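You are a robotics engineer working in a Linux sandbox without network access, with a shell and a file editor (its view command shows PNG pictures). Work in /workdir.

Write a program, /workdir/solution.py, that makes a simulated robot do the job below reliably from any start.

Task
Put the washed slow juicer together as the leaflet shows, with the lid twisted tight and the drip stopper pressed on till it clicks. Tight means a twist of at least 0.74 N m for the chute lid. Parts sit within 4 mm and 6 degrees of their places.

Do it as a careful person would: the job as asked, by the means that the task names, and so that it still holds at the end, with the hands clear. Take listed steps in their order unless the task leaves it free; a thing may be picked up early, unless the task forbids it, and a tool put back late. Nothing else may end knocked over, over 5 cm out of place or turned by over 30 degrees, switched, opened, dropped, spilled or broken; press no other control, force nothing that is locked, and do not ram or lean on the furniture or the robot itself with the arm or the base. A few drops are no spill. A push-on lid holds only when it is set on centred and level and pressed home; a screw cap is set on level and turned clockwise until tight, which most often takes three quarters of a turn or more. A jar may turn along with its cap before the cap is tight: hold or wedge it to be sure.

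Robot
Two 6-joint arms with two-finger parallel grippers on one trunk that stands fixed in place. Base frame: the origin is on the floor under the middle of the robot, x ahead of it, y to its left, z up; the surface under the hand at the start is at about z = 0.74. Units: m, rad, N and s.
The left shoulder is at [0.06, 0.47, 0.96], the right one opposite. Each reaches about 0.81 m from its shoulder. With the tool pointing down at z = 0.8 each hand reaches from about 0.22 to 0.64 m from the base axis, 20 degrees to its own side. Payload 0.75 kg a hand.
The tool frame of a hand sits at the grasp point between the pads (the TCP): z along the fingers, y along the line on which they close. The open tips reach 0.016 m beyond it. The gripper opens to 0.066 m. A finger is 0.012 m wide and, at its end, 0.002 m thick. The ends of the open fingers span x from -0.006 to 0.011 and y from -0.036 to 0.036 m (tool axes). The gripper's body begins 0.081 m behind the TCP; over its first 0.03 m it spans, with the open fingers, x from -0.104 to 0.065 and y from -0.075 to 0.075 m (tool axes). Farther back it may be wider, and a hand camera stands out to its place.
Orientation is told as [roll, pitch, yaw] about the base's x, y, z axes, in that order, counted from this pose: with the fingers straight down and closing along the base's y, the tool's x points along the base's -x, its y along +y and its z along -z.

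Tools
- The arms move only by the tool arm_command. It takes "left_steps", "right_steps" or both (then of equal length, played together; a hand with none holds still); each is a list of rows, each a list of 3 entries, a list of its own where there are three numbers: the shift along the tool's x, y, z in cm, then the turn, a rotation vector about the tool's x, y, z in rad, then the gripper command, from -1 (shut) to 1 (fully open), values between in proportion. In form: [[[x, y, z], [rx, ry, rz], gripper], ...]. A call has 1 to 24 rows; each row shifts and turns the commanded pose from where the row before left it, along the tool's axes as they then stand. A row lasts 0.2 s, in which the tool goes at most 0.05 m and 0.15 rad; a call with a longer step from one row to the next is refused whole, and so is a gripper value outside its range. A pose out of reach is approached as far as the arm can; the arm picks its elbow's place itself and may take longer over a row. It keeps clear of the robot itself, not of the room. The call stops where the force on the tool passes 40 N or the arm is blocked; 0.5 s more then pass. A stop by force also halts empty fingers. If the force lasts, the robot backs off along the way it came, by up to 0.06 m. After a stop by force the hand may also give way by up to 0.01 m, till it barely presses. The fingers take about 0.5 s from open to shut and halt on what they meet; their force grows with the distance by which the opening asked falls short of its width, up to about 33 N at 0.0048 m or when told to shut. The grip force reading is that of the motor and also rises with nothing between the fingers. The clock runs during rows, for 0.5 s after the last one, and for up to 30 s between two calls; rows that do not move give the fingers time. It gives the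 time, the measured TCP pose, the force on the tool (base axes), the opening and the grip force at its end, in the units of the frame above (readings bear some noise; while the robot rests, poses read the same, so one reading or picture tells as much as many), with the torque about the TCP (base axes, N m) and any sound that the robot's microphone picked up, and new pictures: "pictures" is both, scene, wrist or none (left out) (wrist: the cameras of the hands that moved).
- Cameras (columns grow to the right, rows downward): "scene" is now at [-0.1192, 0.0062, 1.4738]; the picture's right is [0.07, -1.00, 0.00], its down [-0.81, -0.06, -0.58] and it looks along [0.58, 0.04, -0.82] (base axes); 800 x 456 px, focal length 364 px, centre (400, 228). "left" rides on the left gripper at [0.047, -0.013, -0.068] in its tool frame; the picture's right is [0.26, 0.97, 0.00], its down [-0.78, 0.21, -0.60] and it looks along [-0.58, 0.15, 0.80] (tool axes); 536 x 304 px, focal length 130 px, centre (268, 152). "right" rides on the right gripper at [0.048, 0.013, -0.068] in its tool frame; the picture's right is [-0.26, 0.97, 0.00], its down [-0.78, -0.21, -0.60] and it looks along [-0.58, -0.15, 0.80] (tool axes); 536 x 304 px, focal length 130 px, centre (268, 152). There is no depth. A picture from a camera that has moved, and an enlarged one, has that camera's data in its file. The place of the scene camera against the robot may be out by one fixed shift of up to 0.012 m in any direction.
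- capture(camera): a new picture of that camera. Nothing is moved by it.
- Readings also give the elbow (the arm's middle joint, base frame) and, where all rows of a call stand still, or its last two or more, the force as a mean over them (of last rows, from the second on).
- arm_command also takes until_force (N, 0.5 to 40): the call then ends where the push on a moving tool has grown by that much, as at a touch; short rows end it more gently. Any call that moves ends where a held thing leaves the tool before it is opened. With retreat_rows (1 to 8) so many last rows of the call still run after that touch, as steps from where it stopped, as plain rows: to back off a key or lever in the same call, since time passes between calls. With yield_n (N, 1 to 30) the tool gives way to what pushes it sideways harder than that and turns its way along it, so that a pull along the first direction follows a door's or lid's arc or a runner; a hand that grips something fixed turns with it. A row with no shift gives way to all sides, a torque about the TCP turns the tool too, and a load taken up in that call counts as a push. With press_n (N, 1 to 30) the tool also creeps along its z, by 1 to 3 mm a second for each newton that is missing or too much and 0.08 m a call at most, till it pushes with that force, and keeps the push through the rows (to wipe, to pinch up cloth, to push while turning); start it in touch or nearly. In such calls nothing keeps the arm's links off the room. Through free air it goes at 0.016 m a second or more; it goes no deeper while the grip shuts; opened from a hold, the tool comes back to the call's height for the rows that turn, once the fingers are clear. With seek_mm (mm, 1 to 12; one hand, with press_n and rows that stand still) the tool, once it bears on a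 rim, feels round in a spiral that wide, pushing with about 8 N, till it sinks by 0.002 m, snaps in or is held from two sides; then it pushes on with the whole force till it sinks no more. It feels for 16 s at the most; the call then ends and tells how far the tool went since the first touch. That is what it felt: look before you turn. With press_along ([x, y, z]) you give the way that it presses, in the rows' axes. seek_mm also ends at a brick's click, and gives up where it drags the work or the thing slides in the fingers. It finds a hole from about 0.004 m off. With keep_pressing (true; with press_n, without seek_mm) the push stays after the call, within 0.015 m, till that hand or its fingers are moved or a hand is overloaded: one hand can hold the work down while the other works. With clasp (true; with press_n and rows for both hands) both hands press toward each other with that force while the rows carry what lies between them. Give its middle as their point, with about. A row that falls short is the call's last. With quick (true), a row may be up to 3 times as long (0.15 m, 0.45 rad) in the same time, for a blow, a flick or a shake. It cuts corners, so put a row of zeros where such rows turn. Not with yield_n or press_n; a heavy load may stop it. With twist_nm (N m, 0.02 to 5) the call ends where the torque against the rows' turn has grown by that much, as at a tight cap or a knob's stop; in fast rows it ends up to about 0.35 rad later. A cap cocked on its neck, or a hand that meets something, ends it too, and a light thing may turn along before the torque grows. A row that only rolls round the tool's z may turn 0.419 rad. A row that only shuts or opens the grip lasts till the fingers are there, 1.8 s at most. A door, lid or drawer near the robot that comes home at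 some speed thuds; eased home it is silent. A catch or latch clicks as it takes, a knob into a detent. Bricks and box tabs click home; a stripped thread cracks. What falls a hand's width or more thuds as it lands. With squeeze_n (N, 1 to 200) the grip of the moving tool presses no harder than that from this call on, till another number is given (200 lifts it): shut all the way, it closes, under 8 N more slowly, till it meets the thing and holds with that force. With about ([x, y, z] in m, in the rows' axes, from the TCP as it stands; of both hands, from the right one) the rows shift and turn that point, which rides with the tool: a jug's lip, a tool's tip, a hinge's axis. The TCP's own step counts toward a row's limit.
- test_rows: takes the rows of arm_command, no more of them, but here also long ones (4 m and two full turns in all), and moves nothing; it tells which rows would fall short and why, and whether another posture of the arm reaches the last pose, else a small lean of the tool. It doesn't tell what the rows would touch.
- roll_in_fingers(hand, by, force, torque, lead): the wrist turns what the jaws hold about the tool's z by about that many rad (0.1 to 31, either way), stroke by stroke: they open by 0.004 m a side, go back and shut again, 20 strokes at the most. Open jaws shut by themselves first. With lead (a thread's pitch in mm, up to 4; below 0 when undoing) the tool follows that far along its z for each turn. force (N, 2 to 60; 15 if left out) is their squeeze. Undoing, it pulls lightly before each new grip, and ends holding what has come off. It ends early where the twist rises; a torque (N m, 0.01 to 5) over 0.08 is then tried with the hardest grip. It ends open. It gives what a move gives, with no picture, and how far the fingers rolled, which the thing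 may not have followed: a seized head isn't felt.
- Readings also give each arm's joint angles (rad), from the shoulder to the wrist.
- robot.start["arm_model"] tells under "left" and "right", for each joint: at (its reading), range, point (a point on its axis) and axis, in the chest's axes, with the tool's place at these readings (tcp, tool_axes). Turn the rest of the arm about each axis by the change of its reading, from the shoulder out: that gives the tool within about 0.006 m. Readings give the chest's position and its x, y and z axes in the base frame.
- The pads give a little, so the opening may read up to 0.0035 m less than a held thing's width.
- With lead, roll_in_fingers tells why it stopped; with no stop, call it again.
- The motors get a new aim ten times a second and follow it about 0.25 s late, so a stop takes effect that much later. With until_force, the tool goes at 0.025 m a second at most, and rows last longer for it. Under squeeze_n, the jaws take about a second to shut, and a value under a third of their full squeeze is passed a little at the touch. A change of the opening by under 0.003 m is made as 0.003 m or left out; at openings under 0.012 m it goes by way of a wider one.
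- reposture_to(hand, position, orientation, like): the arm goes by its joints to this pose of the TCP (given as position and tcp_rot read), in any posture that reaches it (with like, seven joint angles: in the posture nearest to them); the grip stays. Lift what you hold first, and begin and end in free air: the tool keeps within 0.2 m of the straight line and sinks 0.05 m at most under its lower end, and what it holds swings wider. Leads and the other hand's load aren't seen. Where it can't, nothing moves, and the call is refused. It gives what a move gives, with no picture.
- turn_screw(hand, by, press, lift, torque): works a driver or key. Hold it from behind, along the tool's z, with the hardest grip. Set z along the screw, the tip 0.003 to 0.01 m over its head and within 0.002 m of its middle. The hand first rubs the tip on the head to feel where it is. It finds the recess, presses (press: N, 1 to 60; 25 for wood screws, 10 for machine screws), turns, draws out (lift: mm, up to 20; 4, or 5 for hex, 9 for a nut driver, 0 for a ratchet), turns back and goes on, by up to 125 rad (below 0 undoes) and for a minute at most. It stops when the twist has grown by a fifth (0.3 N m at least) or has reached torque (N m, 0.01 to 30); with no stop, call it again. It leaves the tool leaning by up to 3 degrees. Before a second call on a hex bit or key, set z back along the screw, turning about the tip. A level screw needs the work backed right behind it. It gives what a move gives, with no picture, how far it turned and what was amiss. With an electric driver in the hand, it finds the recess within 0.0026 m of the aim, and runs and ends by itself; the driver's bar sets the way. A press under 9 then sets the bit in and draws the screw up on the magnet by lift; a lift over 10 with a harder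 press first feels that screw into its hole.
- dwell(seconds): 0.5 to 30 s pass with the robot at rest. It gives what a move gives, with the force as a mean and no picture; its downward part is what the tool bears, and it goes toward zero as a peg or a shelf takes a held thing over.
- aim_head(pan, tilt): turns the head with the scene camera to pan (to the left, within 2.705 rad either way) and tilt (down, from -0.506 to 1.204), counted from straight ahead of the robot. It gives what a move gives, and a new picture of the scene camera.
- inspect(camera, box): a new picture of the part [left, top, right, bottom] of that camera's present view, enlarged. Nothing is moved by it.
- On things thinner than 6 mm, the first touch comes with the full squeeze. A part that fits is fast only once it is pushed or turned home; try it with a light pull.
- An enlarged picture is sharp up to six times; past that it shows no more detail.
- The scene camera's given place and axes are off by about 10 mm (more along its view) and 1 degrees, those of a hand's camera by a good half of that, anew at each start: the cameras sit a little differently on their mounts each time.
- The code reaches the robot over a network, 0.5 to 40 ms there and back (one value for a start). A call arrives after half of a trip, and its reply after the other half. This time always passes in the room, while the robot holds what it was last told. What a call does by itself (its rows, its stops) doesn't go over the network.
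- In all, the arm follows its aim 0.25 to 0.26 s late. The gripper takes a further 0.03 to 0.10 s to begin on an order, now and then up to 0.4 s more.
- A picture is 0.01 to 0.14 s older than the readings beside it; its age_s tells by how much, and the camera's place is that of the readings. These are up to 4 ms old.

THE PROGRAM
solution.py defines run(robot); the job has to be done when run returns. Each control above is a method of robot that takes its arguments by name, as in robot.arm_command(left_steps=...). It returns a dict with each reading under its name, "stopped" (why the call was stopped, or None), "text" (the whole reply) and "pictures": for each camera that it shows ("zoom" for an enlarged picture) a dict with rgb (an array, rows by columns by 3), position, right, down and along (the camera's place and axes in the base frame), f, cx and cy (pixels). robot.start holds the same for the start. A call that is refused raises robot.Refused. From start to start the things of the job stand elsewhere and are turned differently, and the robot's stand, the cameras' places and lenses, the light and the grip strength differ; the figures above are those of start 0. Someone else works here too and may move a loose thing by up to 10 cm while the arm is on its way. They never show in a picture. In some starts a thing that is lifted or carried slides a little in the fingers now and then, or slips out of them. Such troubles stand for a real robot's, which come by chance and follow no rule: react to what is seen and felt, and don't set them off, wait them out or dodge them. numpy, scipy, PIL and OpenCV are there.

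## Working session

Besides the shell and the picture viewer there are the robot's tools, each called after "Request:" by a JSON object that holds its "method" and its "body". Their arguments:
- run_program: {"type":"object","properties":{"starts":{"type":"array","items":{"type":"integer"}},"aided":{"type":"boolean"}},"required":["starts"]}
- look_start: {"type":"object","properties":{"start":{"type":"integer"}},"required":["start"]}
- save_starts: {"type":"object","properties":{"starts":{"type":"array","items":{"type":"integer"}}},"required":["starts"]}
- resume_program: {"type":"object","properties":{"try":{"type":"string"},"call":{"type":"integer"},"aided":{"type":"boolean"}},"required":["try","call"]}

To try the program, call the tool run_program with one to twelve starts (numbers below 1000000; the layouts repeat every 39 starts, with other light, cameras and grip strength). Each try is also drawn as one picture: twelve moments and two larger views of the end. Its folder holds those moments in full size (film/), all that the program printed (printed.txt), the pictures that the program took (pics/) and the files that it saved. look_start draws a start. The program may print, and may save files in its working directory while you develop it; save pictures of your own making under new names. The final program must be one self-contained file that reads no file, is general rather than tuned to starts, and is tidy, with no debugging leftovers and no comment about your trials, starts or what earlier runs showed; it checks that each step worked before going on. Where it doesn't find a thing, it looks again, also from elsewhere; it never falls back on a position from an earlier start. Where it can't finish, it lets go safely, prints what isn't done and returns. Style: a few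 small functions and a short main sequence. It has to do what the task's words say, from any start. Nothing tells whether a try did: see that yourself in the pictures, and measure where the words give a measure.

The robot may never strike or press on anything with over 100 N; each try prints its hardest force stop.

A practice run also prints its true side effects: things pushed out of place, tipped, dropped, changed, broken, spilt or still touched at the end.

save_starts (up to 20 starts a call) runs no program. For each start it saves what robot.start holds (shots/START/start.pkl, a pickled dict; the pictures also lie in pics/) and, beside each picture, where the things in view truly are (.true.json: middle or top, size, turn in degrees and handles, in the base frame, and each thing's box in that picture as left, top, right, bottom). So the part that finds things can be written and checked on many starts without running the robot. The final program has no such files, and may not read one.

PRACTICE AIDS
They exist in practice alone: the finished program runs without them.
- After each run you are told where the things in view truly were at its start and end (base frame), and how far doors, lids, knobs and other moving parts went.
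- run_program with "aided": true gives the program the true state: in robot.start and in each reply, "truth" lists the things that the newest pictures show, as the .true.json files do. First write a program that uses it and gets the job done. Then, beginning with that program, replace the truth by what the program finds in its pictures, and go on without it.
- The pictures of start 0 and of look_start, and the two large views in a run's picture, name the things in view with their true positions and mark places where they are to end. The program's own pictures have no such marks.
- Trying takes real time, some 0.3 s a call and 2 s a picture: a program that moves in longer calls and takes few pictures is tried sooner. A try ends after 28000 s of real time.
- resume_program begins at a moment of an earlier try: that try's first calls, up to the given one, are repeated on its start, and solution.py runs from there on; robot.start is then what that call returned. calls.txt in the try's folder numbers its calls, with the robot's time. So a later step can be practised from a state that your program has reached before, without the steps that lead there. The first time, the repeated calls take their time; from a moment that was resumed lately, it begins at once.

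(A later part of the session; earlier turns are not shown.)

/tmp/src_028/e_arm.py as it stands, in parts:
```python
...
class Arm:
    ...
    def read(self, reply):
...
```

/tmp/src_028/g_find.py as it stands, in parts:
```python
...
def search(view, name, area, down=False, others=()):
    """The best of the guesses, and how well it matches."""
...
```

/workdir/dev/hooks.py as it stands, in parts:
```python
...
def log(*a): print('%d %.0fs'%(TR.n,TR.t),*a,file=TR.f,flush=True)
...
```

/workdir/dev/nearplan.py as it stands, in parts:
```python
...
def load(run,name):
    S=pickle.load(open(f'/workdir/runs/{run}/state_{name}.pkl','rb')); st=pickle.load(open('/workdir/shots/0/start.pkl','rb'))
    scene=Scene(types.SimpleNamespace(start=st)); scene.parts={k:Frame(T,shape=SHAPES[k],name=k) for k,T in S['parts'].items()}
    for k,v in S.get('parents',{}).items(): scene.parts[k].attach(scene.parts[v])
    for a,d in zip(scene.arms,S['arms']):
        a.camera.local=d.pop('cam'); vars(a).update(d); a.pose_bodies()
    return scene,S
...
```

```bash
cd /workdir && ls runs/028_start117 | grep -v '^fit'; sed -n 520,575p runs/028_start117/calls.txt | cut -c1-100; grep -n "DONE auger" -A90 runs/028_start117/log.txt | cut -c1-260 | head -130; cat dev/util.py | head -120
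```

```text
calls.txt
film
film.png
log.txt
mount_left.jpg
mount_right.jpg
pics
printed.txt
raw.txt
solution.py
state_auger.pkl
state_basket.pkl
state_beaker.pkl
state_cage.pkl
state_drum.pkl
state_lid.pkl
state_pot.pkl
state_seal.pkl
state_sieve.pkl
state_stopper.pkl
520 555.4 s arm_command
521 556.5 s arm_command
522 558.2 s arm_command
523 565.0 s arm_command
524 565.9 s arm_command
525 567.4 s arm_command
526 570.2 s arm_command
527 570.2 s inspect
528 570.3 s inspect
529 573.0 s arm_command
530 574.1 s arm_command
531 575.9 s arm_command
532 579.6 s arm_command
533 580.3 s arm_command
534 582.2 s arm_command
535 584.3 s arm_command
536 584.3 s inspect
537 584.4 s inspect
538 586.1 s arm_command
539 586.8 s arm_command
540 587.5 s arm_command
541 588.4 s arm_command
542 590.1 s arm_command
543 591.2 s arm_command
544 592.9 s arm_command
545 596.9 s arm_command
546 598.5 s arm_command
547 600.0 s arm_command
548 604.2 s arm_command
549 604.2 s inspect
550 604.3 s inspect
551 634.3 s inspect
552 634.7 s inspect
553 647.9 s arm_command
554 647.9 s inspect
555 648.0 s inspect
556 648.5 s inspect
557 675.9 s arm_command
558 678.5 s arm_command
559 678.5 s inspect
560 678.6 s inspect
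561 679.1 s inspect
562 706.3 s arm_command
563 710.1 s arm_command
564 710.2 s inspect
565 710.3 s inspect
566 710.7 s inspect
567 740.8 s arm_command
568 744.6 s arm_command
569 744.6 s inspect
570 744.8 s inspect
571 745.3 s inspect
572 774.9 s arm_command
573 778.3 s arm_command
574 778.3 s inspect
575 778.4 s inspect
610:463 489s DONE auger [1.1 1.1 0.3] | true 490 12 z136..212 t0 y82
611-463 489s STATE lid {'arm_command': '203:384s', 'aim_head': '1:3s', 'inspectscene': '166:318s', 'inspectleft': '57:70s', 'inspectright': '36:48s'} cpu 158 mem 276440
612-463 489s - clear_hands  0.0s
613-466 489s   fit base:0.70 drum:0.80 | base [ 0.  0.  0. -0.  0.  0.] drum [ 0.  0. -0.  0. -0. -0.] 0.2s
614-466 489s       base 456.7 5.2 z0.0 t0.0 y-78 | true 466 7 z0..182 t0 y-78
615-466 489s       drum 469.9 6.1 z121.0 t0.2 y-78 | true 479 8 z120..200 t0 y-78
616-466 489s - take_stock lid misfit [ 252.8 -188.     0. ] | true 579 -224 z0..75 t0 y-93 | base base 456.7 5.2 z0.0 t0.0 y-78 true 466 7 z0..182 t0 y-78 1.0s
617-466 489s PLAN lid right lean 35 flip 0 pinch 0 cost 1.6 drop 0 0.1s
618-466 489s - plan_part  0.1s
619-467 495s   travel r miss 4
620-469 495s   fit lid:0.92 f:0.67 | hand [-0.3 -0.3 -1.1  0.1 -0.   0.4] lid [ 0.2 -0.1 -0.1 -0.   0.   0. ] 0.2s
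621-469 495s      per view [['lid 219 0.90'], ['lid 283 0.93']]
622-469 495s       lid 570.2 -226.1 z-0.1 t0.0 y0 | true 579 -224 z0..75 t0 y-93
623-471 495s   fit lid:0.91 f:0.85 | hand [-0.4 -0.2  0.3  0.2 -0.1  0.1] lid [-0.1  0.   0.  -0.   0.  -0. ] 0.2s
624-471 495s      per view [['lid 220 0.89'], ['lid 282 0.92']]
625-471 495s       lid 570.1 -226.1 z-0.1 t0.0 y0 | true 579 -224 z0..75 t0 y-93
626-472 498s   glide r x1 miss [-0.   0.8  2.3] 0.4deg F [-6.8 -2.7  2.6] Mz 0.06 w66.0
627-476 500s   trim r x4 miss [ 0.9 -0.4  1.9] 0.6deg F [-0.1  0.7 -3.2] Mz -0.12 w66.0
628-477 502s - grasp w49.4 g27.5 0.0s
629-478 504s   glide r x1 miss [2.5 0.1 7. ] 0.7deg F [ 0.9  0.7 -6.8] Mz 0.0 w49.4
630-480 504s   fit lid:0.93 f:0.49 | hand [ 0.1 -0.6  0.1  0.1 -0.1 -0. ] lid [-0.8  1.2  0.1  0.1  0.2 -0. ] 0.2s
631-480 504s      per view [['lid 178 0.89'], ['lid 246 0.96']]
632-480 504s       lid 567.3 -225.7 z32.8 t0.5 y1 | true 576 -224 z33..109 t1 y-92
633-480 504s - pick_up  1.8s
634-482 511s   travel r miss 7
635-484 511s   fit lid:0.95 base:0.76 bask:0.44 drum:0.76 stop:0.75 cage:0.35 f:0.96 | hand [-0.3 -0.5  0.5  0.3 -0.  -0. ] lid [-0. -0.  0.  0.  0. -0.] 0.6s
636-484 511s      per view [['lid 218 0.94'], ['lid 252 0.97']]
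637-484 511s       lid 479.6 12.9 z213.5 t1.2 y6 | true 488 15 z212..291 t1 y-87
638-484 511s - line_up lid (36, 0, 5) misfit [ 2.2 25.5  1.2] 1.1s
639-485 514s   glide r x1 miss [ 0.7 -0.8  1.4] 0.5deg F [12.8 14.1  1.2] Mz -0.1 w49.4
640-487 514s   fit lid:0.96 stop:0.92 base:0.79 bask:0.53 drum:0.66 cage:0.41 f:0.94 | hand [0.3 0.1 0.3 0.1 0.1 0. ] lid [ 0. -0. -0.  0. -0.  0.] 0.6s
641-487 514s      per view [['lid 218 0.95'], ['lid 248 0.97']]
642-487 514s       lid 479.5 10.9 z203.1 t0.5 y6 | true 488 13 z203..279 t0 y-87
643-487 514s - line_up lid (17, 0, 1.3) misfit [ 1.  15.1  0.5] 1.0s
644-488 516s   glide r x1 miss [ 0.3 -0.5  0. ] 0.1deg F [11.3 12.9  1. ] Mz -0.01 w49.4
645-489 517s   glide r x1 miss [ 0.3 -0.3 -1.7] 0.1deg F [11.1 12.   2. ] Mz -0.1 w49.2
646-491 517s   fit lid:0.95 drum:0.59 stop:0.97 pot:0.25 base:0.84 bask:0.49 cage:0.40 f:0.94 | hand [ 0.1 -0.2 -0.4  0.   0.1 -0.1] lid [ 0.1 -0.  -0.   0.  -0.1  0. ] 0.6s
647-491 517s      per view [['lid 218 0.94'], ['lid 240 0.95']]
648-491 517s       lid 480.1 10.2 z189.9 t0.1 y6 | true 489 12 z190..265 t0 y-87
649-494 521s   glide r x1 miss [ 0.2 -0.5 -3.7] 0.5deg F [ 9.  10.9  1.8] Mz -0.1 w59.3
650-496 521s   fit lid:0.92 base:0.81 drum:0.66 stop:1.00 bask:0.57 cage:0.46 f:0.96 | hand [ 0.1  0.5  0.  -0.  -0.   0.1] lid [ 0.  -0.2  1.6 -0.  -0.1  0. ] 0.6s
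651-496 521s      per view [['lid 205 0.85'], ['lid 343 0.96']]
652-496 521s       lid 480.2 10.3 z189.6 t0.1 y-78 | true 489 12 z190..265 t0 y-87
653-496 521s - set_down  4.6s
654-497 527s   travel r miss 5
655-497 527s - clear_hands  0.1s
656-500 527s   fit base:0.76 drum:0.74 | base [-0. -0.  0. -0.  0.  0.] drum [-0.2 -0.1 -0.  -0.  -0.1  0.3] 0.2s
657-500 527s       base 456.7 5.2 z0.0 t0.0 y-78 | true 466 7 z0..182 t0 y-78
658-500 527s       drum 469.8 6.3 z121.0 t0.1 y-78 | true 479 8 z120..200 t0 y-78
659-500 527s - take_stock lid misfit [0.3 1.6 0.1] | true 489 12 z190..265 t0 y-87 | base base 456.7 5.2 z0.0 t0.0 y-78 true 466 7 z0..182 t0 y-78 0.8s
660-500 527s - plan_touch left lean 30 cost 1.1 0.1s
661-501 532s   travel l miss 6
662-503 532s   fit lid:0.92 pot:0.25 base:0.82 drum:0.66 cage:0.37 bask:0.53 stop:1.00 f:0.50 | hand [-0.3  0.1 -0.5  0.1 -0.   0.1] lid [-0.1 -0.3  0.2 -0.1  0.1  0. ] 0.6s
663-503 532s      per view [['lid 252 0.87'], ['lid 271 0.97']]
664-503 532s       lid 480.0 10.3 z189.8 t0.1 y-78 | true 489 12 z190..265 t0 y-87
665-505 532s   fit lid:0.92 pot:0.25 base:0.82 drum:0.62 cage:0.38 bask:0.58 stop:1.00 f:0.50 | hand [-0.5 -0.1  0.1  0.  -0.2 -0.1] lid [ 0.  0. -0.  0. -0. -0.] 0.7s
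666-505 532s      per view [['lid 249 0.88'], ['lid 270 0.96']]
667-505 532s       lid 479.9 10.3 z189.8 t0.1 y-78 | true 489 12 z190..265 t0 y-87
668-506 536s   glide l x1 miss [ 0.2 -1.6  2.6] 0.6deg F [-9.8 11.  -1.2] Mz 0.13 w66.0
669-507 537s   trim l x1 miss [-1.1 -0.5  1. ] 0.2deg F [ 7.6 -9.8  0.9] Mz 0.12 w66.0
670-508 538s   bear 7 F [ 0.6 -0.8  9.6] M [0.07, 0.01, -0.1] dz 1.2
671-509 540s - grasp w50.2 g27.1 0.0s
672-510 541s   bear 22 F [ 2.5 -4.1 26.9] M [0.44, -0.12, 0.05] dz 1.1
673-511 545s   glide l x1 miss [-0.6  0.1  0.1] 0.6deg F [-12.    8.7  22.9] Mz 0.25 w50.2
674-513 548s - turn_lid False 0.1s
675-514 550s   glide l x1 miss [-0.8 -1.4  2.7] 0.5deg F [-9.4 12.8 -2.4] Mz -0.1 w66.0
676-516 550s   fit lid:0.97 drum:0.67 pot:0.20 base:0.86 bask:0.47 stop:1.00 cage:0.41 f:0.60 | hand [-0.6  0.   0.3  0.  -0.2 -0. ] lid [-0.1  0.4 -1.4  0.1  0.  -0. ] 0.6s
677-516 550s      per view [['lid 118 0.96'], ['lid 210 0.97']]
678-516 550s       lid 480.3 10.4 z188.5 t0.0 y-78 | true 489 12 z189..264 t0 y-133
679-519 554s   trim l x3 miss [-0.3  0.1  1.4] 0.4deg F [ 4.9 -5.7  1.4] Mz -0.07 w66.0
680-520 555s   bear 7 F [ 4.4 -6.1  9.9] M [0.15, 0.02, 0.05] dz 0.7
681-521 556s - grasp w49.4 g26.8 0.0s
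682-522 558s   bear 22 F [-5.4  7.1 20.1] M [0.1, -0.48, -0.03] dz 0.7
683-523 565s   glide l x1 miss [-0.4 -0.9  0.1] 1.2deg F [-8.9  5.2 23.1] Mz 0.93 w49.0
684-525 567s - turn_lid False 0.1s
685-526 570s   glide l x1 miss [ 0.5 -0.4  0.1] 0.2deg F [-9.5 11.7 -2.4] Mz -0.09 w66.0
686-528 570s   fit lid:0.96 drum:0.43 pot:0.35 base:0.83 bask:0.49 stop:0.15 cage:0.33 f:0.55 | hand [-0.4  0.1  0.3  0.  -0.2  0. ] lid [-0.2  0.5 -1.   0.1  0.  -0. ] 0.6s
687-528 570s      per view [['lid 125 0.94'], ['lid 212 0.97']]
688-528 570s       lid 480.7 10.8 z187.5 t0.1 y-78 | true 489 13 z188..263 t0 y-177
689-529 573s   bear 7 F [-3.5  4.3  6.1] M [0.03, -0.13, -0.11] dz 0.7
690-530 574s - grasp w50.2 g26.3 0.0s
691-531 576s   bear 22 F [ 5.  -8.2 29.1] M [0.57, -0.07, 0.16] dz 0.6
692-532 580s    ! arm_command stopped in row 10 (left hand): the torque grew by the amount asked; the commanded pose is now the measured one
693-532 580s   glide l x1 miss [ 2.5 -6.2 -0.8] 25.7deg F [ 7.5 -9.   4.6] Mz -0.2 w48.7
694-534 582s - turn_lid True 0.1s
695-535 584s   glide l x1 miss [ 1.4 -0.1  1.4] 0.4deg F [-5.3  8.  -0.5] Mz -0.04 w65.8
696-537 584s   fit lid:0.94 drum:0.29 pot:0.25 base:0.22 bask:0.16 stop:0.04 cage:0.26 f:0.50 | hand [-0.2 -0.1 -0.2  0.  -0.1  0.3] lid [-0.6  2.6  0.4  0.1  0.  -0. ] 0.6s
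697-537 584s      per view [['lid 131 0.90'], ['lid 199 0.96']]
698-537 584s       lid 483.0 11.9 z187.8 t0.2 y-78 | true 492 14 z188..263 t0 y-180
699-541 588s   trim l x4 miss [ 0.3  0.2 -0.4] 1.3deg F [ 1.7 -2.2  0.9] Mz -0.02 w65.8
700-542 590s   bear 7 F [-1.2  0.9  9.2] M [0.03, -0.07, 0.05] dz 0.8
import numpy as np, pickle
from scipy.spatial.transform import Rotation as Rot
np.set_printoptions(precision=4,suppress=True,linewidth=170)
D=np.diag([-1.,1,-1])
def Rof(rpy): return Rot.from_euler('xyz',rpy).as_matrix()@D
def rv2R(v): return Rot.from_rotvec(v).as_matrix()
def R2rv(R): return Rot.from_matrix(R).as_rotvec()
def tool(az,tilt,roll=0): return rv2R([0,0,az])@rv2R([0,-tilt,0])@D@rv2R([0,0,roll])
def rows(p0,R0,p1,R1,g,step=0.04,turn=0.12):
    p1=np.array(p1,float)
    rv=R2rv(R0.T@R1)
    n=max(1,int(np.ceil(max(np.linalg.norm(p1-p0)/step,np.linalg.norm(rv)/turn))))
    out=[];R=R0
    for i in range(n):
        out.append([list(R.T@(p1-p0)/n*100),list(rv/n),g]);R=R@rv2R(rv/n)
    return out
def pose(r,h): return np.array(r[h+'_position']),Rof(r[h+'_tcp_rot'])
def px(P,p):
    d=np.array(p)-P['position']; z=d@P['along']
    return np.stack([P['cx']+P['f']*(d@P['right'])/z, P['cy']+P['f']*(d@P['down'])/z],-1)
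def zoom(robot,cam,P,p,k=6):
    u,v=px(P,p); H,W=P['rgb'].shape[:2]; w,h=W/2/k,H/2/k
    u=np.clip(u,w,W-w);v=np.clip(v,h,H-h)
    return robot.inspect(camera=cam,box=[float(u-w),float(v-h),float(u+w),float(v+h)])
SIDE={'left':1,'right':-1}
def Rz(a): c,s=np.cos(a),np.sin(a); return np.array([[c,-s,0],[s,c,0],[0,0,1.]])
def Ry(a): c,s=np.cos(a),np.sin(a); return np.array([[c,0,s],[0,1.,0],[-s,0,c]])
UP=np.hypot(.05955,.3); UA=np.arctan2(.05955,.3); FORE=.3; HAND=.1998
def canon(h,q):
    q=np.array(q); s=-SIDE[h]
    return np.array([s*q[0],q[1],q[3],s*q[4],q[5],s*q[6]])
def fk(h,a,full=False):
    S=np.array([.06,.47*SIDE[h],.96]); R1=Rz(a[0]); R2=R1@Ry(a[1]); E=S+R2@[.05955,0,.3]
    R3=R2@Ry(a[2]); W=E+R3[:,2]*FORE; R4=R3@Rz(a[3]); R5=R4@Ry(a[4]); R6=R5@Rz(a[5]); p=W+R6[:,2]*HAND
    if full:
        ax=np.array([R1[:,2],R2[:,1],R3[:,1],R4[:,2],R5[:,1],R6[:,2]]); pt=np.array([S,S,E,W,W,W])
        return p,R6,np.vstack([np.cross(ax,p-pt).T,ax.T])
    return p,R6
def ik(h,p,R,near=None):
    S=np.array([.06,.47*SIDE[h],.96]); w=p-HAND*R[:,2]-S; r=np.hypot(w[0],w[1]); d=np.linalg.norm(w)
    c=(d*d-UP*UP-FORE*FORE)/(2*UP*FORE)
    if abs(c)>1: return None
    b=np.arccos(c); a0=np.arctan2(w[1],w[0]); a1=np.arctan2(r,w[2])-np.arctan2(FORE*np.sin(b),UP+FORE*np.cos(b))-UA; a2=b+UA
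    M=(Rz(a0)@Ry(a1+a2)).T@R
    a4=np.arccos(np.clip(M[2,2],-1,1)); a3=np.arctan2(M[1,2],M[0,2]); a5=np.arctan2(M[2,1],-M[2,0])
    A=np.array([a0,a1,a2,a3,a4,a5]); B=A.copy(); B[4]*=-1; B[[3,5]]=(B[[3,5]]+2*np.pi)%(2*np.pi)-np.pi
    if near is not None and np.abs(B-near).sum()<np.abs(A-near).sum(): return B
    return A
class Rec:
    def __init__(s,robot):
        s.robot=robot; s.r=robot.start; s.C={h:pose(s.r,h) for h in SIDE}; s.log=[]; s.g={h:1 for h in SIDE}
        s.truth={t['name']:t for t in s.r.get('truth',[])}
    def note(s,r):
        for t in r.get('truth',[]): s.truth[t['name']]=t
        if 'left_position' in r: s.r=r
        return r
    def go(s,h,p,R,g=None,step=.04,**k):
        if g is not None: s.g[h]=g
        rs=rows(*s.C[h],p,R,s.g[h],step); s.C[h]=(np.array(p,float),R)
        for i in range(0,len(rs),24): s.note(s.robot.arm_command(**{h+'_steps':rs[i:i+24]},**k))
        if s.r['stopped']: print('STOP',h,p,s.r['stopped'])
    def shot(s,cam,p=None,k=1,tag=''):
        if k==1: P=s.note(s.robot.capture(camera=cam))['pictures'][cam]
        else:
            if cam=='scene': P0=s.scene
            else:
                q,R=pose(s.r,cam); y=-SIDE[cam]; P0=dict(position=q+R@[.047,.013*y,-.068],right=R@[-.26*y,.97,0],down=R@[-.78,-.21*y,-.6],along=R@[-.58,-.15*y,.8],f=130.,cx=268,cy=152,rgb=np.zeros((304,536)))
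            P=s.note(zoom(s.robot,cam,P0,p,k))['pictures']['zoom']
        s.log.append(dict(P,cam=cam,tag=tag,r={a:b for a,b in s.r.items() if a not in('pictures','text','truth')},truth=dict(s.truth)))
        return P
    def head(s,pan,tilt): s.scene=s.note(s.robot.aim_head(pan=pan,tilt=tilt))['pictures']['scene']
    def save(s): pickle.dump(s.log,open('log.pkl','wb'))
```

```bash
cd /workdir && sed -n 700,722p runs/028_start117/log.txt | cut -c1-260; grep -l "arm_command stopped.*force" runs/02[5-8]*/log.txt; for f in $(grep -l "arm_command stopped.*force" runs/027*/log.txt); do echo $f; grep -n "arm_command stopped.*force" -B22 -A40 $f | grep -v "per view\|fit " | cut -c1-220; done
```

```text
542 590s   bear 7 F [-1.2  0.9  9.2] M [0.03, -0.07, 0.05] dz 0.8
543 591s - grasp w49.9 g27.3 0.0s
544 593s   bear 22 F [ 4.3 -6.1 28.8] M [0.59, -0.11, 0.38] dz 0.5
545 597s    ! arm_command stopped in row 10 (left hand): the force on the tool passed its limit at 41 N (the readings are from after the stop); the commanded pose is now the measured one
545 597s   glide l x1 miss [ -0.6 -11.4  -0.8] 23.5deg F [ 6.7 -5.5  5. ] Mz -0.04 w49.0
545 597s TROUBLE in turn_lid Stopped the left arm was stopped: stopped in row 10 (left hand): the force on the tool passed its limit at 41 N (the readings are from after the stop); the commanded pose is now the measured one
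547 600s   glide l x1 miss [-0.3 -0.9  4.6] 0.5deg F [ 10.  -12.4   1.8] Mz 0.03 w58.8
548 604s   travel l miss 6
548 604s - clear_hands  0.1s
550 604s - lose base 0.0s
550 604s - trace base ['0.33 base 475.8 24.3 z77.7 t98.3 y39'] | true 471 18 z0..182 t0 y-87 55.2s
551 604s   fit base:0.28 | base [ 1.9 -3.5 -6.2  0.3  4.1 -4.1] 0.1s
551 604s       base 483.6 30.6 z77.1 t96.1 y38 | true 471 18 z0..182 t0 y-87
551 604s - choose base 483.6 30.6 z77.1 t96.1 y38 0.4s
552 604s   fit base:0.23 | base [ 2.3  0.3  0.1  1.1 -0.1  2. ] 0.1s
552 604s       base 487.0 31.0 z78.7 t97.0 y41 | true 471 18 z0..182 t0 y-87
552 604s - confirm False base 483.6 30.6 z77.1 t96.1 y38 0.3s
552 604s - find base False False | true 471 18 z0..182 t0 y-87 10.3s
553 648s   travel l miss 3
555 648s   fit siev:0.04 pot:0.05 beak:0.02 push:0.89 f:0.60 f:1.00 | hand [ 0.7 -0.  -0.5 -0.   0.3 -0.3] 0.3s
555 648s      per view []
556 648s - find base False False | true 471 18 z0..182 t0 y-87 9.6s
556 648s - find base False False | true 471 18 z0..182 t0 y-87 15.1s
runs/027_start92/log.txt
runs/028_start117/log.txt
runs/028_start123/log.txt
runs/027_start92/log.txt
615-471 518s - grasp w49.5 g28.0 0.0s
616-472 520s   bear 22 F [ 3.5  2.9 29. ] M [0.15, 0.46, 0.08] dz 0.7
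617-473 524s   glide r x1 miss [-0.6  0.2  0.9] 0.5deg F [ -8.9 -12.1  22.3] Mz 0.28 w49.5
618-475 527s - turn_lid False 0.1s
619-476 530s   glide r x1 miss [-1.6  1.7  1.8] 0.6deg F [-11.9  -9.3  -2.7] Mz -0.06 w66.0
622-478 530s       lid 496.7 -17.9 z188.9 t0.1 y-98 | true 495 -18 z189..264 t0 y-135
623-479 532s   trim r x1 miss [-0.3  0.5 -0.1] 0.2deg F [-4.3 -3.  -1.7] Mz -0.08 w66.0
624-480 534s   bear 7 F [ 0.1 -0.4  8.8] M [0.03, 0.08, 0.01] dz 0.8
625-481 535s - grasp w50.3 g28.1 0.0s
626-482 536s   bear 22 F [-7.  -7.1 21.8] M [0.46, 0.12, -0.15] dz 0.8
627-483 543s   glide r x1 miss [ 0.1 -1.7  0.9] 1.2deg F [ -6.  -12.7  21.4] Mz 0.96 w50.0
628-485 545s - turn_lid False 0.1s
629-486 548s   glide r x1 miss [-1.2  0.6  0.2] 0.2deg F [-11.7  -9.5  -3.2] Mz -0.14 w66.0
632-488 548s       lid 497.4 -16.1 z188.0 t0.1 y-98 | true 495 -16 z188..263 t0 y-179
633-489 550s   trim r x1 miss [-0.8  0.5 -0.2] 0.6deg F [-4.8 -3.7  0.5] Mz -0.05 w66.0
634-490 551s   bear 7 F [ 3.1  2.5 11.9] M [-0.1, 0.06, 0.06] dz 0.3
635-491 552s - grasp w49.3 g28.1 0.0s
636-492 554s   bear 22 F [ 4.1  2.  25.9] M [0.29, 0.57, 0.42] dz 0.1
637:493 559s    ! arm_command stopped in row 12 (right hand): the force on the tool passed its limit at 40 N (the readings are from after the stop); the commanded pose is now the measured one
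638-493 559s   glide r x1 miss [ 5.9  5.3 -0.3] 18.5deg F [-6.  -4.3  0.7] Mz -0.11 w49.0
639-493 559s TROUBLE in turn_lid Stopped the right arm was stopped: stopped in row 12 (right hand): the force on the tool passed its limit at 40 N (the readings are from after the stop); the commanded pose is now the mea
640-495 562s   glide r x1 miss [-0.  -0.7  5.3] 0.3deg F [8.3 8.8 1.2] Mz -0.04 w59.0
641-496 566s   travel r miss 5
642-496 566s - clear_hands  0.2s
644-499 566s       base 472.7 -13.7 z0.0 t0.0 y-98 | true 471 -14 z0..182 t0 y-98
645-499 566s       drum 486.1 -16.7 z121.0 t0.5 y-100 | true 485 -16 z120..200 t0 y-100
647-499 566s - plan_touch right lean 30 cost 1.1 0.1s
648-500 572s   travel r miss 6
651-502 572s       lid 497.3 -15.9 z188.1 t0.1 y-98 | true 495 -16 z188..263 t0 y-179
654-504 572s       lid 497.2 -15.9 z188.1 t0.0 y-98 | true 495 -16 z188..263 t0 y-179
655-505 576s   glide r x1 miss [0.5 1.  2.6] 0.3deg F [-11.5 -10.6  -2.4] Mz 0.09 w66.0
656-506 577s   trim r x1 miss [-1.  -0.1  0.6] 0.2deg F [6.1 5.3 1. ] Mz 0.1 w66.0
657-507 579s   bear 7 F [ 4.5  2.  11.2] M [-0.06, 0.15, -0.01] dz 1.0
658-508 581s - grasp w49.5 g27.8 0.0s
659-509 582s   bear 22 F [10.2  9.  29.7] M [0.19, 0.62, 0.24] dz 0.9
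660-510 586s    ! arm_command stopped in row 10 (right hand): the torque grew by the amount asked; the commanded pose is now the measured one
661-510 586s   glide r x1 miss [ 6.3  7.2 -0.7] 24.8deg F [-4.  -2.8 -0.1] Mz -0.18 w48.8
662-512 588s - turn_lid True 0.1s
663-513 590s   glide r x1 miss [-1.5 -0.6  1.9] 0.3deg F [-12.6  -9.5  -2.4] Mz -0.08 w65.8
666-515 590s       lid 497.4 -15.9 z187.8 t0.1 y-98 | true 495 -16 z188..263 t0 y-179
667-519 595s   trim r x4 miss [2.  0.5 1.9] 1.1deg F [-3.  -2.4 -4. ] Mz 0.01 w65.8
668-520 596s   bear 7 F [7.5 7.  9.8] M [-0.07, 0.22, 0.02] dz 0.3
669-521 598s - grasp w49.3 g28.1 0.0s
670-522 599s   bear 22 F [-5.8 -5.7 21.8] M [0.55, 0.47, 0.08] dz 0.2
671-523 601s    ! arm_command stopped in row 4 (right hand): the torque grew by the amount asked; the commanded pose is now the measured one
672-523 601s   glide r x1 miss [ 1.5  2.8 -0.5] 45.0deg F [-8.3 -6.5 -2.1] Mz -0.28 w50.0
673-525 604s - turn_lid True 0.1s
674-527 606s   glide r x1 miss [-2.1 -0.4  4.1] 0.6deg F [9.  9.  0.6] Mz -0.09 w66.0
675-528 610s   travel r miss 5
676-528 610s - clear_hands  0.2s
```

```bash
cd /workdir && cat > dev/lidstats.py <<'E'
import re,glob,sys
for f in sorted(glob.glob('/workdir/runs/02[2-9]_*/log.txt')+glob.glob('/workdir/runs/03*/log.txt')):
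    if len(sys.argv)>1 and not any('/'+a+'_' in f for a in sys.argv[1:]): continue
    L=open(f).read().split('\n'); out=[]
    for i,l in enumerate(L):
        m=re.search(r'bear 22 F .* M \[(.*), (.*), (.*)\]',l)
        if m and 'grasp' in L[i-1]:
            s='%+.2f'%float(m[3]); n=L[i+1]
            if '!' in n: s+=' '+('T' if 'torque' in n else 'F')+re.search(r'row (\d+)',n)[1]
            else:
                k=re.search(r'Mz (\S+)',n); s+=' >%s'%(k[1] if k else '?')
            for j in range(i+1,min(i+14,len(L))):
                y=re.search(r'^\S+ \S+ +lid .* true .* y(-?\d+)',L[j])
                if y: s+=' y'+y[1]; break
            out.append(s)
    if out: print(f.split('/')[3][:12],' | '.join(out))
E
python3 dev/lidstats.py
```

```text
022_start39 +0.03 >0.3 y-145 | +0.19 >0.98 y169 | -0.06 T3 y169 | +0.23 T5
022_start42 +0.14 >0.28 y-86 | +0.13 >1.24 y-131 | -0.10 T4 y-130 | -0.16 T3
022_start45 +0.20 >0.21 y-83 | +0.06 >0.93 y-128 | +0.07 T4 y-129 | +0.25 T7
022_start47 +0.04 >0.26 y146 | +0.11 T17 y100 | +0.07 T7
022_start49 -0.08 >0.28 y-164 | -0.02 >0.85 y150 | +0.02 T5 y142 | -0.01 T3
022_start51 -0.13 >0.25 y-177 | -0.05 T17 y140 | +0.14 >1.56 y139 | +0.22 T5 y140 | -0.05 T4
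022_start52 +0.11 >0.19 y122 | +0.09 T17 y79 | +0.19 T6
022_start54 -0.03 >0.22 y3 | -0.19 T17 y-42 | +0.04 T4
022_start56 +0.15 >0.26 y142 | +0.02 >0.91 y98 | +0.17 T5 y96 | -0.20 T4
022_start57 -0.02 >0.25 y-59 | -0.11 T17 y-103 | -0.06 T4
023_start40 +0.02 >0.25 y-108 | +0.01 >1.0 y-153 | +0.37 T10 y-154 | +0.36 T9
023_start41 +0.18 >0.28 y-175 | -0.12 T17 y142 | +0.09 T4
023_start43 +0.05 >0.32 y-172 | +0.10 T18 y143 | -0.11 T3
023_start44 -0.14 >0.19 y3 | -0.13 >1.25 y-42 | -0.29 T4 y-42 | +0.03 T4
023_start46 -0.09 >0.23 y170 | +0.16 >0.88 y125 | +0.02 T8 y124 | +0.11 T8
023_start48 +0.09 >0.28 y101 | +0.02 T18 y57 | -0.01 T4
023_start53 +0.08 >0.3 y-134 | +0.11 >1.01 y-179 | +0.26 T10 y-179 | +0.01 T3
023_start55 +0.05 >0.33 y-110 | +0.10 T21 y-155 | +0.05 T5
023_start58 +0.15 >0.27 y-116 | +0.19 >1.64 y-159 | +0.34 T6 y-159 | +0.00 T7
025_start50 +0.08 >0.27 y107 | +0.04 >0.94 y63 | +0.01 T4 y64 | +0.09 T4
025_start78 -0.02 >0.27 y-131 | -0.01 >1.01 y-177 | -0.02 T3 y-176 | -0.19 T3
025_start84 +0.18 >0.14 y-85 | +0.08 T17 y-128 | +0.22 T7
025_start86 +0.02 >0.22 y144 | -0.01 T16 y100 | +0.11 T7
025_start88 +0.02 >0.28 y-168 | -0.14 >1.1 y145 | +0.06 T3 y145 | -0.07 T3
025_start89 -0.02 >0.29 y109 | -0.11 >0.81 y62 | +0.38 T14 y52 | +0.06 T4
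025_start90 -0.23 >0.29 y-173 | -0.18 >1.03 y141 | -0.15 T4 y141 | +0.00 T5
025_start93 -0.11 >0.25 y5 | -0.15 >1.04 y-40 | -0.25 T4 y-39 | +0.17 T4
025_start95 -0.05 >0.23 y139 | -0.10 >0.99 y100 | -0.19 T4 y100 | -0.05 T10
027_start79 +0.08 >0.22 y-110 | +0.10 T17 y-152 | +0.24 T4
027_start80 -0.27 >0.33 y-174 | -0.01 T17 y141 | -0.04 T3
027_start82 -0.07 >0.31 y-171 | -0.06 >0.84 y140 | +0.08 T12 y131 | +0.06 T4
027_start83 +0.10 >0.18 y2 | -0.15 T16 y-41 | -0.09 T4
027_start85 -0.12 >0.21 y172 | -0.11 >0.99 y126 | -0.07 T4 y126 | +0.15 T8
027_start87 -0.18 >0.3 y101 | +0.16 >1.19 y56 | +0.17 T3 y57 | +0.04 T3
027_start91 +0.09 >0.23 y120 | +0.19 T17 y77 | +0.16 T7
027_start92 +0.08 >0.28 y-135 | -0.15 >0.96 y-179 | +0.42 F12 | +0.24 T10 y-179 | +0.08 T4
027_start94 -0.09 >0.34 y-173 | +0.02 T20 y144 | +0.22 T5
027_start96 -0.11 >0.22 y-59 | -0.03 T17 y-103 | -0.03 T8
028_start117 +0.05 >0.25 y-133 | -0.03 >0.93 y-177 | +0.16 T10 y-180 | +0.38 F10
028_start123 -0.07 >0.24 y-157 | -0.04 >0.88 y160 | -0.11 T3 y160 | +0.33 F13 | +0.14 T10 y157 | +0.02 T3
028_start125 -0.02 >0.2 y144 | +0.10 T17 y102 | -0.17 T4
028_start127 +0.25 >0.3 y-169 | +0.29 >0.88 y145 | +0.07 T8 y133 | -0.20 T3
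028_start128 -0.02 >0.22 y109 | +0.06 T18 y65 | +0.15 T9
028_start129 +0.00 >0.26 y-171 | -0.23 >0.96 y146 | -0.02 T4 y147 | +0.08 T5
028_start132 -0.08 >0.26 y2 | +0.00 >1.17 y-42 | -0.11 T4 y-42 | +0.08 T5
028_start134 -0.24 >0.24 y139 | -0.21 >0.96 y96 | +0.19 T10 y96 | +0.00 T5
028_start97 -0.13 >0.3 y-120 | -0.21 T21 y-162 | -0.39 T3
```

```bash
cd /workdir && for r in 022_start49 025_start88 028_start127 025_start89 025_start50 027_start82 023_start43; do echo $r; grep -E "DONE drum|DONE lid" runs/$r/log.txt | cut -c1-120; grep END runs/$r/log.txt | tr '|' '\n' | grep -E "base|drum|lid" | cut -c1-80; grep -E "^\S+ \S+ +(base|drum) .*true" runs/$r/log.txt | sed -n '1p' | cut -c1-120; grep -E "^\S+ \S+ +lid .*true" runs/$r/log.txt | sed 's/.*true//' | uniq | tail -6 | tr '\n' ';'; echo; done; cat runs/028_start127/printed.txt | tail -5
```

```text
022_start49
344 434s DONE drum [0.7 0.9 0.2] | true 536 6 z120..200 t0 y-99
817 1206s DONE lid [ 0.2 -0.3  0. ] | true 546 8 z188..263 t0 y139
895 1329s END base 521 11 z0..182 t0 y-99 
 drum 535 8 z120..200 t0 y-100 
 lid 546 8 z188..263 t0 y139 
22 8s base 524.8 11.8 z0.0 t0.0 y-100 | true 521 11 z0..182 t0 y-99
 544 8 z205..281 t0 y-118; 545 8 z190..267 t0 y-118; 545 7 z190..265 t0 y-118; 544 8 z189..264 t0 y-164; 545 8 z188..263 t0 y150; 545 8 z188..263 t0 y142;
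025_start88
200 246s DONE drum [0.9 0.4 0.2] | true 536 7 z120..200 t0 y-99
598 711s DONE lid [ 0.4 -0.5  0. ] | true 546 8 z188..263 t0 y145
692 810s END base 521 11 z0..182 t0 y-99 
 drum 536 8 z120..200 t0 y-100 
 lid 546 8 z188..263 t0 y145 
22 8s base 543.8 6.8 z0.0 t0.0 y-99 | true 521 11 z0..182 t0 y-99
 545 8 z203..279 t1 y-123; 545 7 z190..265 t0 y-123; 546 7 z190..265 t0 y-123; 546 7 z189..264 t0 y-168; 546 8 z188..263 t0 y145; 545 8 z188..263 t0 y145;
028_start127
202 203s DONE drum [0.6 0.3 0.2] | true 535 7 z120..200 t0 y-98
600 613s DONE lid [ 0.3 -0.1  0.2] | true 544 7 z188..263 t0 y133
679 689s END base 521 11 z0..182 t0 y-99 
 drum 534 7 z120..200 t0 y-99 
 lid 544 7 z188..263 t0 y133 
22 8s base 521.6 23.6 z0.0 t0.0 y-99 | true 521 11 z0..182 t0 y-99
 545 7 z203..280 t1 y-123; 545 7 z190..266 t1 y-122; 546 7 z190..265 t0 y-122; 545 6 z189..264 t0 y-169; 545 7 z188..263 t0 y145; 545 8 z188..263 t0 y133;
025_start89
205 275s DONE drum [0.7 0.5 0.8] | true 517 -5 z120..200 t0 y-88
663 885s DONE lid [ 0.3 -0.2  0.1] | true 526 -3 z188..263 t0 y52
747 972s END base 503 -3 z0..182 t0 y-89 
 drum 516 -5 z120..200 t0 y-88 
 lid 526 -3 z188..263 t0 y52 
20 8s drum 470.7 218.5 z0.0 t0.0 y94 | true 481 234 z0..80 t0 y95
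 527 -2 z204..280 t0 y157; 527 -2 z190..265 t0 y156; 527 -3 z190..265 t0 y156; 527 -3 z189..264 t0 y109; 526 -3 z188..263 t0 y62; 526 -3 z188..263 t0 y52;
025_start50
220 318s DONE drum [0.9 0.5 0.1] | true 517 -5 z120..200 t0 y-89
683 888s DONE lid [ 1.7 -0.1  0.1] | true 528 -2 z188..263 t0 y64
780 987s END base 503 -3 z0..182 t0 y-89 
 drum 518 -4 z120..200 t0 y-90 
 lid 528 -2 z188..263 t0 y64 
20 8s base 505.6 -15.1 z-0.0 t0.0 y-91 | true 503 -3 z0..182 t0 y-89
 528 -3 z206..281 t0 y155; 527 -3 z190..265 t0 y155; 527 -2 z190..265 t0 y155; 527 -2 z189..264 t0 y107; 527 -2 z188..263 t0 y63; 527 -2 z188..263 t0 y64;
027_start82
219 227s DONE drum [0.6 0.5 0.5] | true 568 60 z120..200 t0 y-88
589 616s DONE lid [ 0.8 -0.6  0.1] | true 578 63 z188..263 t0 y130
685 707s END base 554 61 z0..182 t0 y-88 
 drum 568 61 z120..200 t0 y-88 
 lid 578 63 z188..263 t0 y130 
22 8s base 560.1 69.7 z0.0 t0.0 y-88 | true 554 61 z0..182 t0 y-88
 579 62 z205..282 t1 y-125; 578 62 z205..282 t1 y-125; 579 61 z190..265 t0 y-125; 578 62 z189..264 t0 y-171; 578 62 z188..263 t0 y140; 579 62 z188..263 t0 y131;
023_start43
196 212s DONE drum [0.8 0.5 0.8] | true 569 60 z120..200 t0 y-87
564 643s DONE lid [ 0.4 -0.3  0.1] | true 578 63 z188..263 t0 y143
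649 731s END base 554 61 z0..182 t0 y-88 
 drum 568 61 z120..200 t0 y-89 
 lid 578 63 z188..263 t0 y143 
22 8s base 550.9 51.1 z0.0 t0.0 y-88 | true 554 61 z0..182 t0 y-88
 579 62 z197..274 t1 y-126; 579 62 z202..279 t1 y-126; 578 62 z190..265 t0 y-126; 579 62 z190..265 t0 y-127; 578 62 z189..264 t0 y-172; 578 63 z188..263 t0 y143;
The juicer is put together.
```

```bash
cd /workdir && cat dev/build.py; cat dev/main_aided.py | cut -c1-240; grep -n "STATE lid" runs/028_start127/log.txt runs/028_start132/log.txt | cut -c1-80; python3 -c "
import pickle;S=pickle.load(open('runs/028_start127/state_lid.pkl','rb'));print(S['truth']['lid'])"
```

```text
import sys,glob
# build.py [main-file [resume-state [parts,...]]]
a=sys.argv[1:]
s='\n\n'.join(open(f).read().rstrip('\n')+'\n' for f in sorted(glob.glob('/workdir/src/*.py')))
if a:
    s+='\n\n'+open('/workdir/dev/hooks.py').read()+'\nRESUME=%r\nTODO=%r\n'%(a[1] if len(a)>1 and a[1]!='-' else None,a[2].split(',') if len(a)>2 else None)+open('/workdir/dev/%s.py'%a[0]).read()
open('/workdir/solution.py','w').write(s); compile(s,'s','exec')
def find_all(scene):
    for n in SHAPES:
        scene.parts[n]=Frame(true_pose(n),shape=SHAPES[n],name=n)
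        b=bounds(scene.parts[n])
    # the truth is in the true frame; shift it to where the nominal camera shows it
    global QUIET; QUIET=True
    v=scene.view(None); _fit([(v,list(scene.parts.values()))],{scene.head:spread(8,.7)})
def run(robot):
    global TR,QUIET
    TR=robot=Traced(robot)
    try:
        if RESUME: scene=load_state(robot,RESUME)
        else:
            scene=Scene(robot); ch=scene.calibrate_head
            def cal():
                global QUIET
                ch(); QUIET=False
                for p in scene.parts.values(): log(est(p),'| true',tr(p.name))
            scene.calibrate_head=cal; survey(scene); del scene.calibrate_head
        for name in TODO or PLACES:
            save_state(scene,name)
            for k in range(2):
                try: twist_lid(scene) if name=='twist' else move(scene,name); break
                except Trouble as e:
                    log('TROUBLE',e); print(name,e)
                    if 'not where' not in str(e) or name=='twist':
                        for a in scene.arms:
                            if a.held: let_go(a,GRIPS[name][0])
                        if name in('drum','lid'): return
                        break
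                    scene.view(None); scene.parts[name].local=true_pose(name)
            if name!='twist': log('DONE',name,np.array(misfit(scene.parts[name],seat_of(scene,name)))/[MM,MM,DEG])
        save_state(scene,'end')
    except Exception:
        log(traceback.format_exc()); print(traceback.format_exc()[-600:])
runs/028_start127/log.txt:594:507 498s STATE lid {'arm_command': '250:427s', 'ai
runs/028_start132/log.txt:584:435 469s STATE lid {'arm_command': '185:370s', 'ai
{'name': 'chute lid', 'centre': [0.669, -0.243, 0.777], 'size': [0.13, 0.13, 0.075], 'yaw': -120.0, 'tilt': 0, 'foot_top_z': [0.74, 0.815]}
```

```bash
cd /workdir && cat dev/hooks.py | cut -c1-260
```

```text
# ---------------------------------------------------------------- development only
import os, pickle, sys, time, traceback
np.set_printoptions(precision=1, suppress=True, linewidth=200)
NAMES={'juicer motor base':'base','juice beaker':'beaker','pulp pot':'pot','froth sieve':'sieve','juicer drum':'drum','shaft seal':'seal','wiper cage':'cage','strainer basket':'basket','juicer auger':'auger','fruit hopper':'hopper','fruit pusher':'pusher','dri
OFF=dict(drum=(-.002,.0112,0),base=(0,.024,0))
class Traced:
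    def __init__(s,robot):
        s.robot=robot; s.start=robot.start; s.Refused=robot.Refused; s.n=0; s.truth={}; s.t=0; s.cost=collections.Counter(); s.cnt=collections.Counter(); s.note(robot.start); s.f=open('log.txt','w'); s.raw=open('raw.txt','w')
    def note(s,r):
        s.t=r.get('time',s.t)
        for t in r.get('truth',[]):
            if t['name'] in NAMES: s.truth[NAMES[t['name']]]=t
    def __getattr__(s,k):
        def call(**a):
            t0=time.time(); r=getattr(s.robot,k)(**a); s.cost[k+a.get('camera','')]+=time.time()-t0; s.cnt[k+a.get('camera','')]+=1; s.n+=1; s.note(r); s.last=r
            print(s.n,k,{x:(y if 'steps' not in x else len(y)) for x,y in a.items()},'\n',r['text'],file=s.raw,flush=True)
            extra=[l for l in r['text'].split('\n') if l and not l.startswith(('time','left','right','chest','head pan','stops so far'))]
            if k!='inspect' and extra: log('   !',k,' | '.join(extra)[:300])
            return r
        return call
def log(*a): print('%d %.0fs'%(TR.n,TR.t),*a,file=TR.f,flush=True)
def tr(name):
    t=TR.truth.get(name); return t and '%.0f %.0f z%.0f..%.0f t%s y%.0f'%(*np.array(t['centre'][:2])*1e3,*(np.array(t['foot_top_z'])-.74)*1e3,t['tilt'],t['yaw'])
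def est(p):
    return '%s %.1f %.1f z%.1f t%.1f y%.0f'%(p.name,*apply(p.T,np.r_[0,0,hull_of(p.name).middle[2]]-OFF.get(p.name,(0,0,0)))[:2]*1e3,(p.p[2]-.74)*1e3,lean_of(p.T)/DEG,yaw_of(p.T)/DEG)
def overlay(view,bodies):
    im=view.rgb.copy()
    for b in bodies:
        p,t=view.outline(b,bodies,7)
        if not len(p): continue
        uv=view.project(p); d=view.misses(uv,view.normals(p,t))[1]
        for (u,v),e in zip(uv,d): cv2.circle(im,(int(u*16),int(v*16)),14,(0,255,0) if e<1.3 else (255,0,255),-1,cv2.LINE_AA,4)
    return im
_fit=fit
def fit(sights,free,search=True):
    before={f:f.local for f in free}; t0=time.process_time(); shares,doubt=_fit(sights,free,search)
    if len(sights)<=3 and not QUIET and sights[0][0].size[0]<1000 and search:
        log('  fit',' '.join('%s:%.2f'%(b.name[:4] or 'f',v) for b,v in shares.items()),'|',' '.join('%s %s'%(f.name or 'hand',untwist(inv(before[f])@f.local)/([MM]*3+[DEG]*3)) for f in free),'%.1fs'%(time.process_time()-t0))
        if len(sights)==2: log('     per view',[['%s %d %.2f'%(f.name,len(d),np.mean(d<1.3)) for d in [v.meets(f)[0]] if len(d)] for v,b in sights for f in free if f.name])
        ims=[overlay(v,b) for v,b in sights]; H=max(i.shape[0] for i in ims)
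        im=np.hstack([cv2.resize(i,(i.shape[1]*H//i.shape[0],H)) for i in ims]); cv2.imwrite('fit%03d.jpg'%TR.n,im[...,::-1],[1,85])
        for f in free:
            if f.name and TR.truth: log('     ',est(f),'| true',tr(f.name))
    return shares,doubt
QUIET=False
def _wrap(name):
    f=getattr(Arm,name)
    def g(self,*a,**k):
        n=TR.n; target=a[-1] if name=='glide' else a[0]
        try: return f(self,*a,**k)
        finally:
          d=target[:3,3]-self.hand.p
          if TR.n>n: log('  '+name,self.name[0],'x%d'%(TR.n-n),'miss',d*1e3,'%.1fdeg'%(np.linalg.norm(untwist(inv(self.hand.T)@target)[3:])/DEG),'F',np.array(self.reply[self.name+'_contact_force']),'Mz',self.reply[self.name+'_moment'][2],'w%.1f'%(self.width*1e
    setattr(Arm,name,g)
_wrap('glide'); _wrap('trim')
_plan=plan_move
def plan_move(rooms,name,*a):
    t0=time.process_time(); p=_plan(rooms,name,*a)
    log('PLAN',name,p and '%s lean %.0f flip %d pinch %d cost %.1f drop %.0f'%(p.arm.name,180-lean_of(p.hold.pose)/DEG,p.hold.pose[2,0]>0,p.hold.grip.radius>0,p.cost,p.drop),'%.1fs'%(time.process_time()-t0)); return p
def save_state(scene,tag):
    S=dict(n=TR.n,head=scene.head.local,lens={k:dict(v,rgb=np.broadcast_to(np.uint8(0),v['rgb'].shape[:2]+(0,))) for k,v in scene.lenses.items()},truth=TR.truth,parts={k:p.T for k,p in scene.parts.items()},parents={k:p.parent.name for k,p in scene.parts.items(
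      arms=[{k:getattr(a,k) for k in('error','doubt','lead','opening','q')}|dict(cam=a.camera.local) for a in scene.arms])
def load_state(robot,path):
    S=pickle.load(open(path,'rb')); robot.start=dict(robot.start,pictures=S['lens']); scene=Scene(robot); scene.head.local=S['head']; TR.truth={**S['truth'],**TR.truth}
    scene.parts={k:Frame(T,shape=SHAPES[k],name=k) for k,T in S['parts'].items()}
    for k,v in S.get('parents',{}).items(): scene.parts[k].attach(scene.parts[v])
    for a,d in zip(scene.arms,S['arms']):
        a.camera.local=d.pop('cam'); vars(a).update(d); a.pose_bodies()
    TR.n=S['n']; return scene
def true_pose(n):
    t=TR.truth[n]; return pose(np.r_[t['centre'][:2],.74])@spin(Z,t['yaw']*DEG)@pose(OFF.get(n,(0,0,0)))
def find_state(robot,tag=None):
    import glob
    q=np.r_[[Arm(types_ns(robot),n,k).q for n,k in(('left',1),('right',-1))]]
    best=min((np.abs(np.array([a['q'] for a in pickle.load(open(f,'rb'))['arms']])-q).max()-1e-9*int(f.split('/')[3][:3]),f) for f in glob.glob('/workdir/runs/*/state_%s.pkl'%(tag or '*')))
    log('state',best); return best[1]
def types_ns(robot):
    import types,pickle
    st=dict(robot.start); st['pictures']=pickle.load(open('/workdir/shots/0/start.pkl','rb'))['pictures']; return types.SimpleNamespace(start=st)

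def _trace(owner,name,show=lambda a,r:''):
    f=globals()[name] if owner is None else getattr(owner,name)
    def g(*a,**k):
        t0=time.process_time()
        try: r=f(*a,**k)
        except Exception as e:
            if not getattr(e,'logged',0): e.logged=1; log('TROUBLE in',name,type(e).__name__,e)
            raise
        log('-',name,show(a,r),'%.1fs'%(time.process_time()-t0)); return r
    globals().__setitem__(name,g) if owner is None else setattr(owner,name,g)
_trace(None,'trace',lambda a,r:'%s %s | true %s'%(a[1],['%.2f '%likeness(a[0],p,2)+est(p) for p in r],tr(a[1])))
_trace(Scene,'choose',lambda a,r:est(r))
_trace(Scene,'confirm',lambda a,r:'%s %s'%(r,est(a[1])))
_trace(Scene,'find',lambda a,r:'%s %s %s | true %s'%(a[2],r,r and est(a[0].parts[a[2]]),tr(a[2])))
_mount=Scene.calibrate_mount
def _m(self,arm,views):
    global QUIET
    QUIET=True; g=arm.camera.local; _mount(self,arm,views); cv2.imwrite('mount_%s.jpg'%arm.name,np.hstack([overlay(v,arm.fingers) for v in views])[...,::-1]); QUIET=False; log('mount',arm.name,untwist(inv(g)@arm.camera.local)/([MM]*3+[DEG]*3))
Scene.calibrate_mount=_m
_trace(Scene,'lose',lambda a,r:a[1].name)
_trace(None,'plan_touch',lambda a,r:'%s lean %.0f cost %.1f'%(r.arm.name,180-lean_of(r.hold.pose)/DEG,r.cost))
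_trace(None,'line_up',lambda a,r:'%s %s misfit %s'%(a[1].arm.held.name,a[3:],misfit(a[1].arm.held,a[2])))
_trace(None,'grasp',lambda a,r:'w%.1f g%s'%(a[0].width*1e3,a[0].reply[a[0].name+'_grip_force']))
_trace(None,'take_stock',lambda a,r:'%s misfit %s | true %s | base %s true %s'%(a[1],misfit(a[0].parts[a[1]],a[0].seat(a[1])),tr(a[1]),est(a[0].parts['base']),tr('base')))
_trace(None,'turn_lid',lambda a,r:str(r))
for _n in 'pick_up set_down put_aside press_stopper tamp_seal twist_lid look_around clear_hands plan_part'.split(): _trace(None,_n)
def _travel(self,arm,target,f=Scene.travel):
    f(self,arm,target); log('  travel',arm.name[0],'miss %.0f'%(arm.miss(target)*1e3))
Scene.travel=_travel
def _bear(self,q,n,f=Arm.bear_down):
    f(self,q,n); log('  bear',n,'F',np.array(self.reply[self.name+'_contact_force']),'M',self.reply[self.name+'_moment'],'dz %.1f'%(1e3*(self.hand.p[2]-self.links(q)[2][2,3])))
Arm.bear_down=_bear
```

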